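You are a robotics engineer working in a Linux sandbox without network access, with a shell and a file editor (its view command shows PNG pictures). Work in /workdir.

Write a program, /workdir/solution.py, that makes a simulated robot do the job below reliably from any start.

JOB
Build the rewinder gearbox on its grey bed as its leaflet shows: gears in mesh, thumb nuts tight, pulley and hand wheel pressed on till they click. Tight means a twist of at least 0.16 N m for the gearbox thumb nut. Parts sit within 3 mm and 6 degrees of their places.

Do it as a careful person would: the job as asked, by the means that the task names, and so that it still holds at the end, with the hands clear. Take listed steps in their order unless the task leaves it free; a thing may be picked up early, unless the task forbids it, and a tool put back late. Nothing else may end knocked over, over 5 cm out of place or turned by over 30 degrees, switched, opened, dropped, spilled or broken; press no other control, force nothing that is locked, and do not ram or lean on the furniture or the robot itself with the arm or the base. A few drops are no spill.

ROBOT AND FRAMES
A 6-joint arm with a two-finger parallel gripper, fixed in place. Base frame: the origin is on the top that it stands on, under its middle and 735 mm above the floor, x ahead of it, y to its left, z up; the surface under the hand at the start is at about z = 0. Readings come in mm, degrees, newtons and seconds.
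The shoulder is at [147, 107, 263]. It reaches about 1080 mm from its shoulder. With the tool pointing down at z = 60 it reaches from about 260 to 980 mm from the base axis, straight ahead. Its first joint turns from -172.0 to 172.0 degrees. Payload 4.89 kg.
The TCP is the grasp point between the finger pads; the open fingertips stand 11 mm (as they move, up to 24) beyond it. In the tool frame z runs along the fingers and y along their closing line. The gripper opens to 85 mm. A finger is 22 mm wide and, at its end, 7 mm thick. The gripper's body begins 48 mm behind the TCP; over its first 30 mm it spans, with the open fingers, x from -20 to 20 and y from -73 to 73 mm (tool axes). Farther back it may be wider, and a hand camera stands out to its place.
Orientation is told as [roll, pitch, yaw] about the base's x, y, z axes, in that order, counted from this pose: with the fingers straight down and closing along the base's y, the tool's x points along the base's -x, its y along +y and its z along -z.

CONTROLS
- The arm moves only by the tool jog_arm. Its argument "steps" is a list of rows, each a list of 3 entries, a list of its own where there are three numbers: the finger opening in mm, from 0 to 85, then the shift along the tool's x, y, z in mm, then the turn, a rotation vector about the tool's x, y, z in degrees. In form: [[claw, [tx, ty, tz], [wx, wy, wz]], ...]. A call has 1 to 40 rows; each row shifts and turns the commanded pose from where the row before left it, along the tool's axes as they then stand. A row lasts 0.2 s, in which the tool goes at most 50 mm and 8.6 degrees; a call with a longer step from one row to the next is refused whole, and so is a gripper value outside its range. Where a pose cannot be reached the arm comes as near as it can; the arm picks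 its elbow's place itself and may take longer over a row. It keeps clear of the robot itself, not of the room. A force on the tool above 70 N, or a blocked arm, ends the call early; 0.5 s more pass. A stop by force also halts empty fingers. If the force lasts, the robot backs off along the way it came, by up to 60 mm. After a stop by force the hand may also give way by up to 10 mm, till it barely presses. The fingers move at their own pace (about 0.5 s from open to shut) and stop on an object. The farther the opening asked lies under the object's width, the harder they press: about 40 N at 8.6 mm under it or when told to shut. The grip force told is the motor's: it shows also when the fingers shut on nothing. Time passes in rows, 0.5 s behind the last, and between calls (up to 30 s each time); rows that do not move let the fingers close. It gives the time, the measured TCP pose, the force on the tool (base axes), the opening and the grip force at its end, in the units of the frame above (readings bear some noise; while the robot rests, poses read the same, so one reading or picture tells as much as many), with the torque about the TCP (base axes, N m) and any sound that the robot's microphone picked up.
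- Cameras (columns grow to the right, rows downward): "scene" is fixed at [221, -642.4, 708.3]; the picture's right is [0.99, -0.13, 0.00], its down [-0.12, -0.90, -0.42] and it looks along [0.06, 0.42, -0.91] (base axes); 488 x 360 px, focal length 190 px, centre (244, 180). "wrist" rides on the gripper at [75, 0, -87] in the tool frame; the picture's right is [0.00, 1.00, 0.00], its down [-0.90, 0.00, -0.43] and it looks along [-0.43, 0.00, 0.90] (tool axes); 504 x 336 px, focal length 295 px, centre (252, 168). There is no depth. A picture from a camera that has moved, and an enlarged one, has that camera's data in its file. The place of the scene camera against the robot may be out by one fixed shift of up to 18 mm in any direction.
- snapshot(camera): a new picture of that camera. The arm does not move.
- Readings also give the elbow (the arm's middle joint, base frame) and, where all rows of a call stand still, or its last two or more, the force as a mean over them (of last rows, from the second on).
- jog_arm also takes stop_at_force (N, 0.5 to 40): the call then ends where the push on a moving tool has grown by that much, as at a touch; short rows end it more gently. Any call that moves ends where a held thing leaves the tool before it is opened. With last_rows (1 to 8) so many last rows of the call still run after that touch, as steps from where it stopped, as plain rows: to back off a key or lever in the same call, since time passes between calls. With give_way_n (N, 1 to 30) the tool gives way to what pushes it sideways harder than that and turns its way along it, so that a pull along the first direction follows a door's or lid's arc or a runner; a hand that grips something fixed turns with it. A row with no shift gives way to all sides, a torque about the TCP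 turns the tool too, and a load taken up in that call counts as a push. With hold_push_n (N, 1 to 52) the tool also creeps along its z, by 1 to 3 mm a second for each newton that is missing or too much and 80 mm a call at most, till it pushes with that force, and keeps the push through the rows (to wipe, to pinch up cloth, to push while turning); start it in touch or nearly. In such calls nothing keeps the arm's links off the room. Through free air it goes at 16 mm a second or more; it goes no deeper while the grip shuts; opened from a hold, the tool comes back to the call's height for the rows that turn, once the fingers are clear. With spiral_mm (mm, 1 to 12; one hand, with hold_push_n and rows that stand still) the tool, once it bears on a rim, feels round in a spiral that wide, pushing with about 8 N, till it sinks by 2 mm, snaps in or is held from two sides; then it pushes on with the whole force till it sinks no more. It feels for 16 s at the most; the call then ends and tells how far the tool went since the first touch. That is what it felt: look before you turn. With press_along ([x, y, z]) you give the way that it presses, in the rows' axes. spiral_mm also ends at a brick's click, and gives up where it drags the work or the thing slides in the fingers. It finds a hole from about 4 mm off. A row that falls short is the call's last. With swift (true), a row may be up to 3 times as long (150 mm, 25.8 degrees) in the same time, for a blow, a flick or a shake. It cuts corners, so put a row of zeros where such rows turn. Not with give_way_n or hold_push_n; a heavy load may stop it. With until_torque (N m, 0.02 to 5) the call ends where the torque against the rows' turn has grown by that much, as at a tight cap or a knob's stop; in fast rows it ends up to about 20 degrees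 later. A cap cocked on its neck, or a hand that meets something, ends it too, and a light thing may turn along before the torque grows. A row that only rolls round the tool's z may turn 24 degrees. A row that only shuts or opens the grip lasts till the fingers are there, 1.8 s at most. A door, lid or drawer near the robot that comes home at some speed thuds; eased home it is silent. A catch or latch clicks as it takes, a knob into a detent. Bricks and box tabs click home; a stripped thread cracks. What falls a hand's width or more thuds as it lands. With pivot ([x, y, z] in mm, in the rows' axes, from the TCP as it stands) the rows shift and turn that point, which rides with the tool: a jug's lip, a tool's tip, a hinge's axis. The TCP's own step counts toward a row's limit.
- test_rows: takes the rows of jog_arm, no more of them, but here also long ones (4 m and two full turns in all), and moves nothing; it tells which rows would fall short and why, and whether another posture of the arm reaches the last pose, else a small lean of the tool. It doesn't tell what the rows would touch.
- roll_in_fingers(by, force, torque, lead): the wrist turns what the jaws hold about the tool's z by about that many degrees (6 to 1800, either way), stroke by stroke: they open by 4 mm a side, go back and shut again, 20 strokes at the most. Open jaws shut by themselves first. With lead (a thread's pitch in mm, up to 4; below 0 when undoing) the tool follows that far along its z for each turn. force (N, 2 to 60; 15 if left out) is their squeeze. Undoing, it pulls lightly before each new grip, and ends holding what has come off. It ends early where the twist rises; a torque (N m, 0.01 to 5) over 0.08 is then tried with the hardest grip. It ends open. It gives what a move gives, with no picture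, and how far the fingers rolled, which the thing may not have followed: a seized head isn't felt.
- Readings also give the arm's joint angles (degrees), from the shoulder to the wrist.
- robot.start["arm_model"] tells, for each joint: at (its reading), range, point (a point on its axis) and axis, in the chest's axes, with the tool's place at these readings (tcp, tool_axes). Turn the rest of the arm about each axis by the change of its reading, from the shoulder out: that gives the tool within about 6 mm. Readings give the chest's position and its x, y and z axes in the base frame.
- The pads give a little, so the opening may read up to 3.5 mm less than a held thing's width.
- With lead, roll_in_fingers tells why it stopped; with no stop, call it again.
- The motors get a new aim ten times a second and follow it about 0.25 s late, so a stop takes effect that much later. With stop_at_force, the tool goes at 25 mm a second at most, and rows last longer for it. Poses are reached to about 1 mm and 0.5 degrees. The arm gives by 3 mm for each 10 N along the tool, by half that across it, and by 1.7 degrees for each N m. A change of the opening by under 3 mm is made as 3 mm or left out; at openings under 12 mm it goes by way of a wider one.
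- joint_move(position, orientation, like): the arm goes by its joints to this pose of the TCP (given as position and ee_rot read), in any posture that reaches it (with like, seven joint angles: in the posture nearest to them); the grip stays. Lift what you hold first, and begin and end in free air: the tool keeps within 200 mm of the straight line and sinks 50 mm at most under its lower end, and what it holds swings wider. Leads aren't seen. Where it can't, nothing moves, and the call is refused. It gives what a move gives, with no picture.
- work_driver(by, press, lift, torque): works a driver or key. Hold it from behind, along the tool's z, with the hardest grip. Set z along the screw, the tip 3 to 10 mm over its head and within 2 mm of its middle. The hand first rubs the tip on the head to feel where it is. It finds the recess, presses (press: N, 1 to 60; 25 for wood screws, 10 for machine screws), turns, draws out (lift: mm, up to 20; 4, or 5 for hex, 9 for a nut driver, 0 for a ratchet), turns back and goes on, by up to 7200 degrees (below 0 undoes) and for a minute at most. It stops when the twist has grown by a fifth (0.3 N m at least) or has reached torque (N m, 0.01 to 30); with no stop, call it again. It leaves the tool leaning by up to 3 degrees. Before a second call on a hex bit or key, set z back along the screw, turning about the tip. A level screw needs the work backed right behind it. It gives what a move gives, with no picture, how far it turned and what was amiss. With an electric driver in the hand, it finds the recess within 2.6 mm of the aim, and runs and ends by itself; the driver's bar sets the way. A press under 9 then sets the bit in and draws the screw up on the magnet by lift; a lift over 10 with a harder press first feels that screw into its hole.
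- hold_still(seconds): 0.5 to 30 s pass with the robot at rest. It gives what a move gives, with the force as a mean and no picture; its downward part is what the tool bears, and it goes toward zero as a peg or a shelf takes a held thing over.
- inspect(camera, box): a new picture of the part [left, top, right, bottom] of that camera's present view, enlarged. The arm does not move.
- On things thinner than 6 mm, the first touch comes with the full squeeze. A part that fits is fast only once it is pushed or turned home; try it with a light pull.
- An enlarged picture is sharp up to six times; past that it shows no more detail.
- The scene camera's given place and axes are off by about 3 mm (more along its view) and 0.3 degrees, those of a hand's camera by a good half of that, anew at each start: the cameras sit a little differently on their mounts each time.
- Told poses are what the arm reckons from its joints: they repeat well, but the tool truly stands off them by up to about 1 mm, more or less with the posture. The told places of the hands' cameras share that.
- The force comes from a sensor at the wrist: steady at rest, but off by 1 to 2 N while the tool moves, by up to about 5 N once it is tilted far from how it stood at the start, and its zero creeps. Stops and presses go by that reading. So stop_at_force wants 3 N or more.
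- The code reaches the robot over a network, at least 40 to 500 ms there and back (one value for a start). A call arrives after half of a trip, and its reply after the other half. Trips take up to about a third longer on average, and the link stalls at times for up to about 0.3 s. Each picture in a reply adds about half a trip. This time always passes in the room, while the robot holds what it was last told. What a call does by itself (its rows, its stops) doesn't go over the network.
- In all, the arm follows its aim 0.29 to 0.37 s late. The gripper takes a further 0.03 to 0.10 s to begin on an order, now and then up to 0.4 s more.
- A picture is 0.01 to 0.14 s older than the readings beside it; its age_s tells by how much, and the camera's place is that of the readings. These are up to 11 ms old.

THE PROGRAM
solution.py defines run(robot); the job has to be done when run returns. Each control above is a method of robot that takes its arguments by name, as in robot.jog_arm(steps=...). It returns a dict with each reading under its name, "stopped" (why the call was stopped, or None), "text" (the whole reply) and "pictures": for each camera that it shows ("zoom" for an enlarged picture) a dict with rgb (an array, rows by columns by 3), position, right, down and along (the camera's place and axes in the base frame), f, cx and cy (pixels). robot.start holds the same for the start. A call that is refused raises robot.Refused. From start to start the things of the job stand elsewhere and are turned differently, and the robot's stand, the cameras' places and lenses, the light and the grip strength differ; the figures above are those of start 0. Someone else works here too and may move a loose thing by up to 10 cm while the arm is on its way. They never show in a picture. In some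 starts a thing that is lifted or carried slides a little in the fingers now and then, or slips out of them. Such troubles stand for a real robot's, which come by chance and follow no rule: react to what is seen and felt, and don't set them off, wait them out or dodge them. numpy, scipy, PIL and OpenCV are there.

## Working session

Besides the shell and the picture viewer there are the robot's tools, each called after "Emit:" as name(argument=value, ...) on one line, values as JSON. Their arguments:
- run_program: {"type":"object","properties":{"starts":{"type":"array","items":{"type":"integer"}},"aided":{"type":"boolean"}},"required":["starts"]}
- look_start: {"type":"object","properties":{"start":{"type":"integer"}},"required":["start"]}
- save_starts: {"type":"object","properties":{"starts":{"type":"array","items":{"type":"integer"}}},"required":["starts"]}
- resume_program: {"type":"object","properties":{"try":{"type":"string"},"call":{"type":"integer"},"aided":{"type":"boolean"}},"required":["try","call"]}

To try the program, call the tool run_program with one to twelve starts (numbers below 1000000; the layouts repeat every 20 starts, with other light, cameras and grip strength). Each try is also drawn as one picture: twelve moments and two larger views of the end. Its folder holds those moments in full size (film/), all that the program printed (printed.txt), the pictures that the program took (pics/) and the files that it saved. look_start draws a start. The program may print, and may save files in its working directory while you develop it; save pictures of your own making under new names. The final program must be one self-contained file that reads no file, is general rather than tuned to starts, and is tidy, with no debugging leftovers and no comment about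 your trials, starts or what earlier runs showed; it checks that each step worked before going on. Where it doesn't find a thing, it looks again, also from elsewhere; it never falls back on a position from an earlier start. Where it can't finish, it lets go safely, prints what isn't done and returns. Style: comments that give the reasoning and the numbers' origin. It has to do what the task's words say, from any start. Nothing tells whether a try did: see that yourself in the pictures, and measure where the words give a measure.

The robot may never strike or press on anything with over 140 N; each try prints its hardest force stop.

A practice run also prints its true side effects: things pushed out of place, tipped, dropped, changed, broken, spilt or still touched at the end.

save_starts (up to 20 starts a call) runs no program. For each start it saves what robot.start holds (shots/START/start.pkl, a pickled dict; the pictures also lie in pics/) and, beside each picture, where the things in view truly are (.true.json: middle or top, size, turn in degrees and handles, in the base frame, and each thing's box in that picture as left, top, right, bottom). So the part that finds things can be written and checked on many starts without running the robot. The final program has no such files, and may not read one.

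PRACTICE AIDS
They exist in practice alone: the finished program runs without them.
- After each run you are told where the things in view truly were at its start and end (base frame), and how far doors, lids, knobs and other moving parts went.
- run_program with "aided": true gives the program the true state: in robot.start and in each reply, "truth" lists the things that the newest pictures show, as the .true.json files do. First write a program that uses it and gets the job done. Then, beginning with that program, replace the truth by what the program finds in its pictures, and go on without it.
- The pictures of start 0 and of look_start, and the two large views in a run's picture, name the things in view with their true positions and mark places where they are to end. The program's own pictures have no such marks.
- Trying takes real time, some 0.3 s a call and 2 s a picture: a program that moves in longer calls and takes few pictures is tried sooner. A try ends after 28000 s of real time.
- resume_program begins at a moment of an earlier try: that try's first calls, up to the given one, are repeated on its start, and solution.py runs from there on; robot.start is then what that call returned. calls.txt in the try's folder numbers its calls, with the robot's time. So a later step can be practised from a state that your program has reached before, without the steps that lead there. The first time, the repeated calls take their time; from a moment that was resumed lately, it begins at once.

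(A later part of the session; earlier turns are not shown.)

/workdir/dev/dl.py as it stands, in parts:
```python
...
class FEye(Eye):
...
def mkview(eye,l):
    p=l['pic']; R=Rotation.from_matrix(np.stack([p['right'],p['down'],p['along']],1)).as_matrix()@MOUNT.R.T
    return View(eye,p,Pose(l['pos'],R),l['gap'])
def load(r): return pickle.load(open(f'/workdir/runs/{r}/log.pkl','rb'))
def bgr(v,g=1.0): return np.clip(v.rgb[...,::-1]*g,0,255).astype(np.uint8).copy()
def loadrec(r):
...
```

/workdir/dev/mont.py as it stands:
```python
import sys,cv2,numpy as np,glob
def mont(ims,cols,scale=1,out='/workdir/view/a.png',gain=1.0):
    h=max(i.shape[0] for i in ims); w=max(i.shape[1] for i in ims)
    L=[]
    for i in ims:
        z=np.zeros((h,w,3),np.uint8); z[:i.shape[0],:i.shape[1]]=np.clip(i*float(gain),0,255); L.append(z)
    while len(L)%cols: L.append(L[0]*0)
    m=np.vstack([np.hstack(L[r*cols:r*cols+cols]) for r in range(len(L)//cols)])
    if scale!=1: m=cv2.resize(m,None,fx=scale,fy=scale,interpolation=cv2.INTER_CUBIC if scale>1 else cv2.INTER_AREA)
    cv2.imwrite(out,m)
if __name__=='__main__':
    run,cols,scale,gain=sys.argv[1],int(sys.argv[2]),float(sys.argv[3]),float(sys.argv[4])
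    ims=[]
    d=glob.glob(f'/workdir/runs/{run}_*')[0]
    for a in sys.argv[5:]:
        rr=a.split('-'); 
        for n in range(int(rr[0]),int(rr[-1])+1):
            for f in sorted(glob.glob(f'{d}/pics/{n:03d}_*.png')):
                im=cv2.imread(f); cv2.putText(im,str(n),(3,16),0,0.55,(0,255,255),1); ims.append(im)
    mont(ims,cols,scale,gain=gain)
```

View /workdir/view/a.png

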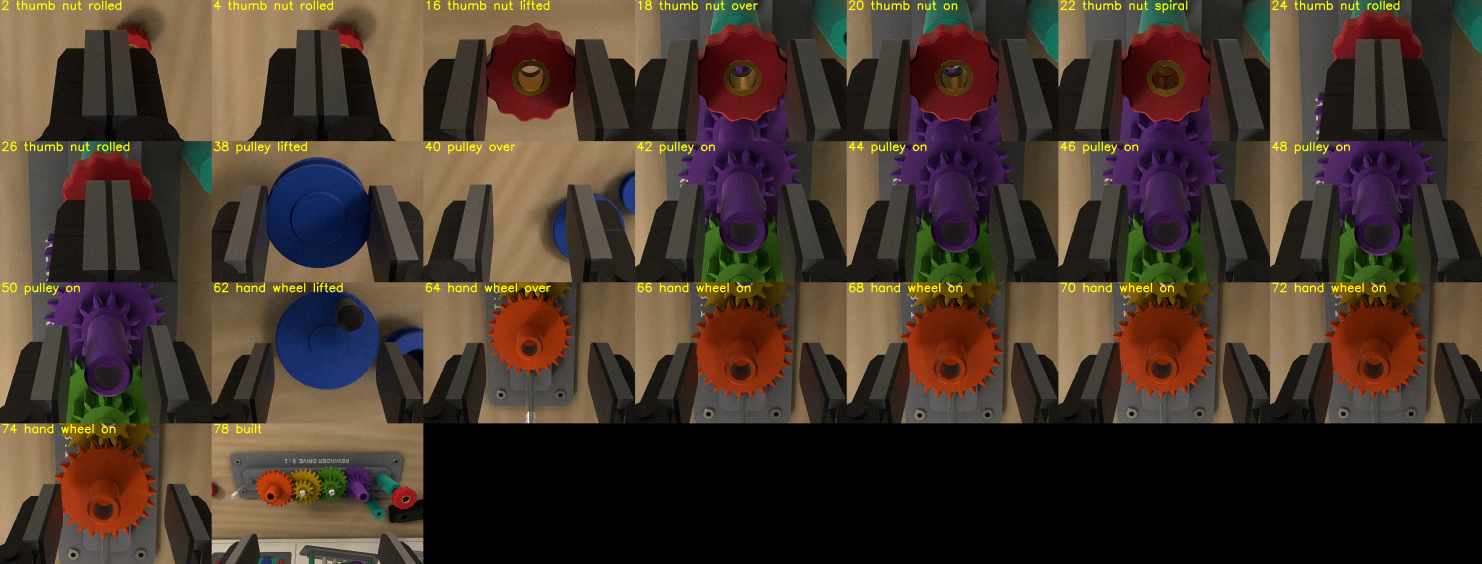

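```bash
cd /workdir && grep -E '^  #(3[4-9]|5[89]|60) ' -A1 runs/017_start5/dev.txt | grep -v '^--' | cut -c1-380; python3 - <<'E'
import sys; sys.path.insert(0,'dev')
from dl import *
d=loadrec('017_start5'); L=load('006_start5'); eye=FEye()
ims=[bgr(v,1.6) for v in d['views'] if v.n in (33,38,57)]+[bgr(mkview(eye,L[i]),1.6) for i in (11,9,10)]
mont(ims,3,1)
E
```

```text
  #34 jog_arm 2r  t=475 p=[833.2, -591.4, 64.6] rot=[-0.2, 14.9, 160.0] F=[0.5, -1.1, 1.0] T=[0.13, 0.11, 0.04] gap=46.4/0.1  mean force=[0.7, -1.17, 0.62]
  #35 jog_arm 2r {'stop_at_force': 8} t=477 p=[833.0, -591.4, 28.7] rot=[-0.2, 14.9, 160.0] F=[0.4, -1.1, 1.0] T=[0.12, 0.09, 0.04] gap=46.4/0.1 
  #36 jog_arm 2r  t=479 p=[832.9, -591.4, 28.7] rot=[-0.2, 14.9, 160.0] F=[0.0, -0.8, 1.2] T=[0.09, 0.04, 0.05] gap=33.7/37.1  mean force=[0.26, -0.92, 1.32]
 gripped 33.7 [-1.43  0.18 28.04]
  #37 jog_arm 2r  t=480 p=[833.0, -591.3, 58.1] rot=[-0.2, 14.8, 160.0] F=[0.9, -0.8, -0.3] T=[0.09, 0.12, 0.03] gap=33.7/37.1 
  #38 inspect pulley lifted
 truth [([838.0, -594.0, 37.0], 0)]
  #39 jog_arm 27r  t=482 p=[826.1, -584.7, 200.3] rot=[0.0, 15.2, 163.4] F=[0.2, -1.2, 0.2] T=[0.14, 0.03, 0.04] gap=24.5/0.1 stopped in row 5: the held thing left the tool; the commanded pose is now the measured one stopped in row 5=the held thing left the tool; the commanded pose is now the measured one
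SHORT stopped in row 5: the held thing left the tool; the commanded pose is now the measured one [ 826.1 -584.7  200.3] [ 523.98 -305.2   126.47]
  #58 jog_arm 2r  t=520 p=[741.4, -614.9, 58.5] rot=[0.2, 14.9, -150.0] F=[0.0, -1.0, 1.1] T=[0.09, 0.03, 0.04] gap=68.3/0.0  mean force=[0.1, -0.69, 1.05]
  #59 jog_arm 2r {'stop_at_force': 8} t=523 p=[742.5, -616.4, 30.8] rot=[1.1, 15.1, -149.8] F=[-0.3, 0.5, 3.3] T=[-0.11, 0.02, 0.0] gap=68.9/0.1 stopped in row 2: the force on the tool changed by as much as was asked; the commanded pos stopped in row 2=the force on the tool changed by as much as was asked; the commanded pose now lies on the row's line, as far along as the tool 
SHORT stopped in row 2: the force on the tool changed by as much as was asked; the commanded pose now lies on the row's line, as far along as the tool got [ 742.5 -616.4   30.8] [ 741.66 -614.51   24.79]
  #60 jog_arm 2r  t=524 p=[742.3, -617.4, 35.5] rot=[0.9, 14.9, -149.9] F=[-0.2, 0.0, 10.5] T=[0.01, 0.08, -0.02] gap=43.5/1.5  mean force=[-0.13, 0.11, 9.0]
 gripped 43.5 [-3.1  -3.36 35.21]
```

View /workdir/view/a.png

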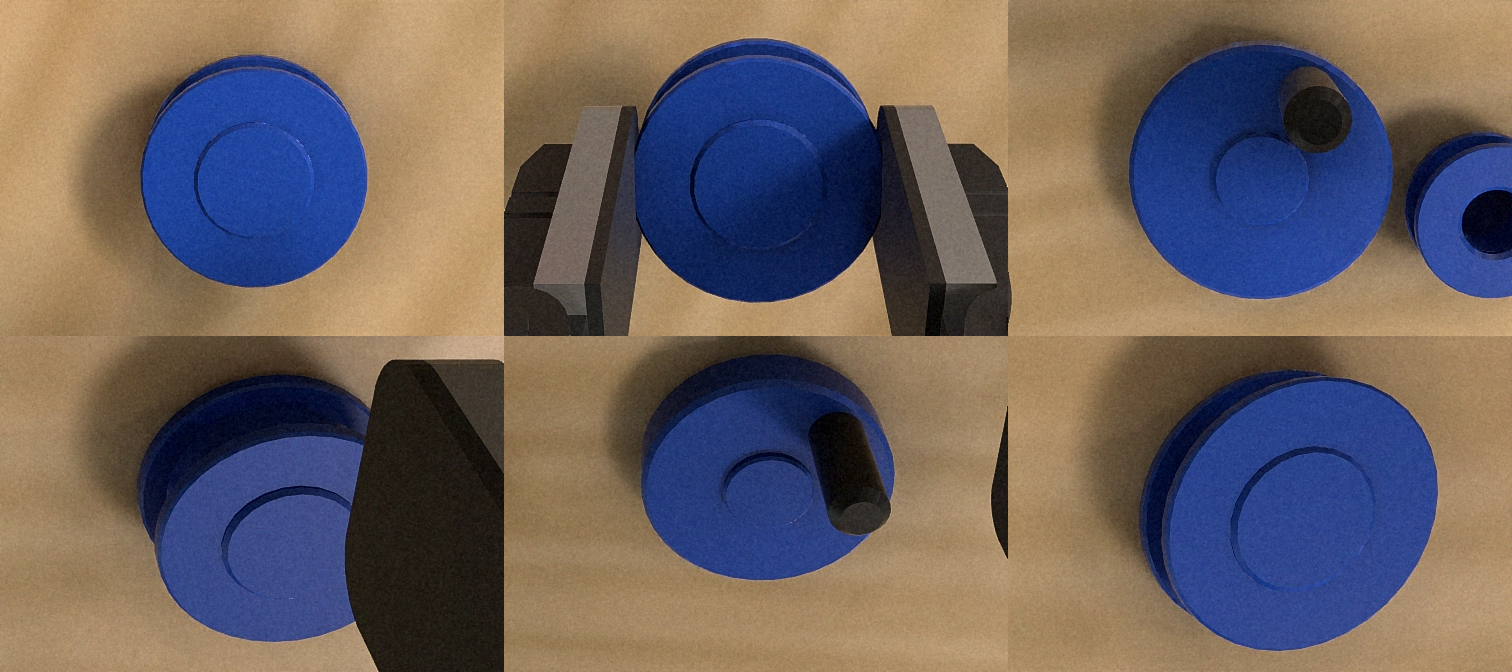

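```bash
cd /workdir && ls && ls src dev runs 2>/dev/null && wc -l src/*.py dev/*.py
```

```text
dev
pics
runs
shots
solution.py
src
start0
view
dev:
ba0.py
ba1.py
build.py
dl.py
lib0.py
mont.py
plotlay.py
pm.py
prof.py
rec.py
z_m1.py
z_m2.py
z_m3.py
z_mech.py
z_survey.py
z_t.py

runs:
002_start1
003_start5
004_start5
005_start5
006_start5
007_start5
008_start0
008_start15
008_start19
008_start9
009_start0
009_start5
010_start0
011_start0
012_start0
012_start1
012_start2
012_start3
012_start4
012_start5
012_start6
012_start7
012_start8
012_start9
013_start10
013_start11
013_start12
013_start13
013_start14
013_start15
013_start16
013_start17
013_start18
013_start19
014_start5
015_start5
016_start5
017_start5

src:
a_base.py
b_pics.py
c_fit.py
d_parts.py
f_room.py
  202 src/a_base.py
  152 src/b_pics.py
  213 src/c_fit.py
   83 src/d_parts.py
   70 src/f_room.py
   23 dev/ba0.py
   31 dev/ba1.py
    6 dev/build.py
   39 dev/dl.py
   53 dev/lib0.py
   20 dev/mont.py
   24 dev/plotlay.py
    9 dev/pm.py
   57 dev/prof.py
   29 dev/rec.py
    8 dev/z_m1.py
   16 dev/z_m2.py
   26 dev/z_m3.py
   98 dev/z_mech.py
   64 dev/z_survey.py
   15 dev/z_t.py
 1238 total
```

```bash
cd /workdir && cat src/a_base.py src/b_pics.py
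```

```text
import math

import cv2
import numpy as np
from scipy.optimize import least_squares
from scipy.spatial.transform import Rotation

# ---------------------------------------------------------------- geometry

UP = np.array([0.0, 0.0, 1.0])
DOWN = np.diag([-1.0, 1.0, -1.0])       # the tool's axes at roll = pitch = yaw = 0


def turn(vector):
    """Rotation matrix of a rotation vector in degrees."""
    return Rotation.from_rotvec(np.asarray(vector, float), degrees=True).as_matrix()


def turn_of(matrix):
    return Rotation.from_matrix(matrix).as_rotvec(degrees=True)


def about_z(angle):
    c, s = math.cos(math.radians(angle)), math.sin(math.radians(angle))
    return np.array([[c, -s, 0.0], [s, c, 0.0], [0.0, 0.0, 1.0]])


def about_y(angle):
    c, s = math.cos(math.radians(angle)), math.sin(math.radians(angle))
    return np.array([[c, 0.0, s], [0.0, 1.0, 0.0], [-s, 0.0, c]])


def tool_axes(yaw, lean=0.0):
    """Fingers down, closing level; a positive lean raises the camera's side."""
    return about_z(yaw) @ about_y(lean) @ DOWN


def heading(vector):
    return math.degrees(math.atan2(vector[1], vector[0]))


def along(angle):
    return about_z(angle)[:, 0]


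def wrap(angle, period=360.0):
    return (angle + period / 2) % period - period / 2


def unit(vector):
    return vector / np.linalg.norm(vector, axis=-1, keepdims=True)


def apart(a, b):
    """Level distance of two points."""
    return math.hypot(a[0] - b[0], a[1] - b[1])


def at_height(point, z):
    return np.array([point[0], point[1], z], float)


class Pose:
    """A place and axes (columns) in an outer frame."""

    def __init__(self, p, R=None):
        self.p = np.array(p, float)
        self.R = np.eye(3) if R is None else np.array(R, float)

    def __matmul__(self, inner):
        return Pose(self.p + self.R @ inner.p, self.R @ inner.R)

    def inverse(self):
        return Pose(-self.R.T @ self.p, self.R.T)

    def out(self, points):
        return np.asarray(points, float) @ self.R.T + self.p

    def into(self, points):
        return (np.asarray(points, float) - self.p) @ self.R

    def shifted(self, shift):
        return Pose(self.p + shift, self.R)

    def raised(self, dz):
        return Pose(self.p + UP * dz, self.R)


class Trouble(Exception):
    """A step did not work; the text says what was seen or felt."""


# ---------------------------------------------------------------- the arm

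# Link lengths as robot.start["arm_model"] gives them.
SHOULDER = np.array([60.0, 0.0, 263.0])     # where the first two joint axes cross
UPPER_ARM, FOREARM = 425.0, 392.2
WRIST_ASIDE, WRIST_LINK, WRIST_TO_TCP = 134.0, 100.0, 242.0
ROLL_LIMIT = 170.0                          # the last joint ends at 175 degrees
INNER_REACH = 285.0                         # nearer than this the wrist meets the robot's column


class Posture:
    """The arm's elbow-up posture for a tool pose."""

    def __init__(self, pose):
        z = pose.R[:, 2]
        self.wrist = pose.p - WRIST_TO_TCP * z
        w = self.wrist - SHOULDER
        self.radius = max(math.hypot(w[0], w[1]), WRIST_ASIDE + 1)
        self.swing = heading(w) - math.degrees(math.asin(WRIST_ASIDE / self.radius))
        ahead, left = along(self.swing), along(self.swing + 90)
        self.forearm_end = self.wrist - WRIST_LINK * unit(np.cross(z, left)) - WRIST_ASIDE * left
        a, b = (self.forearm_end - SHOULDER) @ ahead, self.forearm_end[2] - SHOULDER[2]
        self.stretch = math.hypot(a, b)
        fold = (UPPER_ARM ** 2 + self.stretch ** 2 - FOREARM ** 2) / (2 * UPPER_ARM * self.stretch)
        rise = math.atan2(b, a) + math.acos(min(1.0, max(-1.0, fold)))
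        self.elbow = SHOULDER + UPPER_ARM * (math.cos(rise) * ahead + math.sin(rise) * UP)
        y0 = unit(left - (left @ z) * z)
        y = pose.R[:, 1]
        self.roll = math.degrees(math.atan2(np.cross(y0, y) @ z, y0 @ y))

    def reachable(self, spare=0.0):
        # 8 mm short of the straight arm the elbow still bends by 16 degrees and steers well.
        return (self.stretch < UPPER_ARM + FOREARM - 8 - spare and self.radius > INNER_REACH + spare
                and abs(self.roll) < ROLL_LIMIT - spare / 2)


def between(a, b, arc=False):
    """Poses from a to b, one row apart. The last joint is never led through its end stop;
    with arc the way goes round the robot's column instead of straight."""
    whole = turn_of(b.R @ a.R.T)
    pa, pb = Posture(a), Posture(b)
    spin = (pb.swing - pa.swing) - (pb.roll - pa.roll)
    if np.linalg.norm(whole) < 30 and abs(spin) < 90:
        spin = 0.0
    rest = turn_of(about_z(-spin) @ b.R @ a.R.T)
    count = max(1, math.ceil(np.linalg.norm(b.p - a.p) / (32 if arc else 45)),
                math.ceil((abs(spin) + np.linalg.norm(rest)) / 8.0))
    poses = []
    for t in np.arange(1, count + 1) / count:
        p = a.p + t * (b.p - a.p)
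        if arc:
            ra, rb = apart(a.p, SHOULDER), apart(b.p, SHOULDER)
            ha, hb = heading(a.p - SHOULDER), heading(b.p - SHOULDER)
            p = at_height(SHOULDER + along(ha + t * (hb - ha)) * (ra + t * (rb - ra)), p[2])
        poses.append(Pose(p, about_z(t * spin) @ turn(t * rest) @ a.R))
    return poses


class Arm:
    """Turns poses into rows of jog_arm and keeps the newest readings."""

    def __init__(self, robot):
        self.robot = robot
        self.claw = 85.0
        self.take(robot.start)

    def take(self, reply):
        self.reply = reply
        R = Rotation.from_euler("xyz", reply["ee_rot"], degrees=True).as_matrix() @ DOWN
        self.pose = self.aim = Pose(reply["position"], R)
        self.force = np.array(reply["contact_force"], float)
        self.gap = reply["finger_gap"]
        return reply

    def rows(self, poses):
        rows, before = [], self.aim
        for pose in poses:
            step = before.inverse() @ pose
            rows.append([float(self.claw), step.p.tolist(), turn_of(step.R).tolist()])
            before = pose
        return rows

    def still(self, count):
        return [[float(self.claw), [0.0, 0.0, 0.0], [0.0, 0.0, 0.0]] for _ in range(count)]

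    def jog(self, rows, **options):
        """Runs the rows, 40 a call; returns why it stopped early, or None."""
        for first in range(0, len(rows), 40):
            reply = self.take(self.robot.jog_arm(steps=rows[first:first + 40], **options))
            if reply["stopped"]:
                return reply["stopped"]
        return None

    def follow(self, poses, rest=0, **options):
        stopped = self.jog(self.rows(poses) + self.still(rest), **options)
        miss = poses[-1].inverse() @ self.pose
        if not stopped and np.linalg.norm(miss.p) < 2.0:
            # Rows count from the commanded pose, round which the servo lands within 0.6 mm.
            # Only a share of each miss is therefore put down to a wrong idea of that pose.
            self.aim = poses[-1] @ Pose(0.4 * miss.p, turn(0.4 * turn_of(miss.R)))
        return stopped

    def allows(self, poses):
        """Whether the robot's own check for reach and self-collision passes these poses."""
        picks = poses[::-1][::len(poses) // 40 + 1][::-1]
        return "would fall short" not in self.robot.test_rows(steps=self.rows(picks))

    def set_claw(self, opening):
        self.claw = opening
        self.follow([self.aim], rest=1)


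# ---------------------------------------------------------------- pictures

# The hand camera as the robot's description gives it: right, down and along in the tool's axes.
MOUNT = Pose([75.0, 0.0, -87.0], np.array([[0.0, 1.0, 0.0], [-0.9027, 0.0, -0.4302], [-0.4302, 0.0, 0.9027]]).T)
MOUNT.R = Rotation.from_matrix(MOUNT.R).as_matrix()
WIDTH, HEIGHT = 504, 336


def tip_reach(gap):
    """How far the fingertips stand beyond the TCP. Each finger swings on a 57.5 mm link,
    which gives the described 11 mm when open and 24 mm when shut."""
    return math.sqrt(57.5 ** 2 - (gap / 2 - 5.7) ** 2) - 33.0


class View:
    """A picture of the hand camera and the pose of the tool that it was taken from."""

    def __init__(self, eye, picture, tool, gap):
        self.eye, self.tool, self.gap = eye, tool, gap
        self.f, self.centre = picture["f"], np.array([picture["cx"], picture["cy"]], float)
        self.rgb = np.asarray(picture["rgb"], np.float32) if "rgb" in picture else None
        self.slopes = {}

    @property
    def camera(self):
        return self.tool @ self.eye.mount

    def project(self, points, camera=None):
        q = (camera or self.camera).into(points)
        return self.centre + self.f * q[..., :2] / np.maximum(q[..., 2:], 1e-3)

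    def rays(self, pixels):
        q = (np.asarray(pixels, float) - self.centre) / self.f
        return np.concatenate([q, np.ones_like(q[..., :1])], -1) @ self.camera.R.T

    def on_level(self, pixels, z):
        rays, origin = self.rays(pixels), self.camera.p
        return origin + rays * (z - origin[2]) / np.minimum(rays[..., 2:], -1e-3)

    def scale(self, point):
        """Pixels a millimetre at that point."""
        return self.f / max(self.camera.into(point)[2], 1.0)

    def behind_fingers(self, points):
        """Whether the line of sight to each point passes through a finger or its links."""
        origin, q = self.eye.mount.p, self.tool.into(points)
        tip, hidden = tip_reach(self.gap), np.zeros(q.shape[:-1], bool)
        for x in (19.0, 11.5, 8.0, 4.0, 0.0, -4.0, -8.0, -11.5):
            t = (x - origin[0]) / np.minimum(q[..., 0] - origin[0], -1e-3)
            y = np.abs(origin[1] + t * (q[..., 1] - origin[1])) - self.gap / 2
            back = tip - (origin[2] + t * (q[..., 2] - origin[2]))
            hidden |= (t < 1) & (back > (-1 if x < 12 else 36)) & (y > -0.6) & (y < 10 + 0.6 * back)
        return hidden

    def shows(self, points, border=3):
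        pixels = self.project(points)
        inside = (pixels > border).all(-1) & (pixels < [WIDTH - border, HEIGHT - border]).all(-1)
        return inside & ~self.behind_fingers(points)

    def slope(self, blur):
        """Structure tensor of the colour picture, in units of its own grain."""
        if blur not in self.slopes:
            smooth = cv2.GaussianBlur(self.rgb, (0, 0), blur)
            gx, gy = (cv2.Sobel(smooth, cv2.CV_32F, i, 1 - i) for i in (1, 0))
            tensor = np.dstack([(gx * gx).sum(2), (gx * gy).sum(2), (gy * gy).sum(2)])
            self.slopes[blur] = tensor / max(np.percentile(tensor[..., 0] + tensor[..., 2], 45), 1.0)
        return self.slopes[blur]

    def edge_strength(self, pixels, normals, blur):
        t = sample(self.slope(blur), pixels)
        nx, ny = normals[..., 0], normals[..., 1]
        return np.sqrt(np.maximum(t[..., 0] * nx * nx + 2 * t[..., 1] * nx * ny + t[..., 2] * ny * ny, 0))


def sample(image, pixels):
    """Bilinear look-up on a 2-D array of pixel places; a pixel's middle is at +0.5."""
    q = np.clip(pixels - 0.5, -9, 9999).astype(np.float32)
    return cv2.remap(image, q[..., 0], q[..., 1], cv2.INTER_LINEAR)


class Eye:
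    """The hand camera, with its mount as calibrated at this start."""

    def __init__(self, arm):
        self.arm = arm
        self.mount = MOUNT
        self.lens = {key: arm.robot.start["pictures"]["wrist"][key] for key in ("f", "cx", "cy")}
        self.wood = None            # the bench's chroma, which takes out the camera's colour cast

    def blind(self, tool, gap=85.0):
        """The geometry of a picture from that pose, without taking it."""
        return View(self, self.lens, tool, gap)

    def view(self, picture):
        # The picture's axes are told more finely than ee_rot, so the tool's axes come from them.
        axes = np.stack([picture["right"], picture["down"], picture["along"]], 1)
        R = Rotation.from_matrix(axes).as_matrix() @ MOUNT.R.T
        return View(self, picture, Pose(self.arm.pose.p, R), self.arm.gap)

    def wide(self):
        return self.view(self.arm.robot.snapshot(camera="wrist")["pictures"]["wrist"])

    def close(self, points, margin):
        """An enlarged picture of these points, with a margin in mm; six times at the most."""
        blind = self.blind(self.arm.pose)
        points = np.atleast_2d(points)
        pixels, pad = blind.project(points), margin * blind.scale(points.mean(0))
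        low, high = pixels.min(0) - pad, pixels.max(0) + pad
        high_px = 2 * int(min(max((high[1] - low[1]) / 2, (high[0] - low[0]) / 3, 28), HEIGHT / 2))
        size = np.array([high_px * 3 // 2, high_px])
        corner = np.clip((low + high - size) / 2, 0, [WIDTH, HEIGHT] - size).astype(int)
        reply = self.arm.robot.inspect(camera="wrist", box=[int(k) for k in (*corner, *(corner + size))])
        return self.view(reply["pictures"]["zoom"])


def level_grid(frame, half_u, half_v, step):
    """Points of a level raster round a frame's origin; rows run along its y, columns along its x."""
    u, v = np.meshgrid(np.arange(-half_u, half_u + 1e-6, step), np.arange(-half_v, half_v + 1e-6, step))
    return frame.out(np.dstack([u, v, np.zeros_like(u)]))


def chroma(rgb):
    """Log red/green, log blue/green and log brightness; the first two hardly change with shade."""
    logs = np.log(rgb + 4.0)
    return np.stack([logs[..., 0] - logs[..., 1], logs[..., 2] - logs[..., 1], np.log(rgb.max(-1) + 4.0)], -1)


def wood_chroma(view):
    """The commonest warm colour of a picture of the bench."""
    c = chroma(cv2.GaussianBlur(view.rgb, (0, 0), 1.5)).reshape(-1, 3)
    warm = c[(c[:, 0] - c[:, 1] > 0.25) & (c[:, 2] > math.log(45))]
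    if len(warm) < 2000:
        return None
    middle = np.median(warm[:, :2], 0)
    for _ in range(5):
        near = warm[np.abs(warm[:, :2] - middle).max(1) < 0.08]
        middle = near[:, :2].mean(0) if len(near) else middle
    return middle


def against_wood(view, wood, blur=0.8):
    """Chroma and brightness of each pixel, counted from those of the bench."""
    c = chroma(cv2.GaussianBlur(view.rgb, (0, 0), blur))
    c[..., :2] -= wood
    bench = ((np.abs(c[..., :2]).max(2) < 0.08) & (c[..., 2] > np.percentile(c[..., 2], 75) - 0.7)).astype(np.float32)
    overall = np.median(c[..., 2][bench > 0]) if bench.sum() > 200 else np.median(c[..., 2])
    small = [cv2.resize(k, None, fx=0.125, fy=0.125, interpolation=cv2.INTER_AREA) for k in (bench * c[..., 2], bench)]
    total, weight = (cv2.GaussianBlur(k, (0, 0), 4) for k in small)
    c[..., 2] -= cv2.resize((total + 0.01 * overall) / (weight + 0.01), (WIDTH, HEIGHT))
    return c
```

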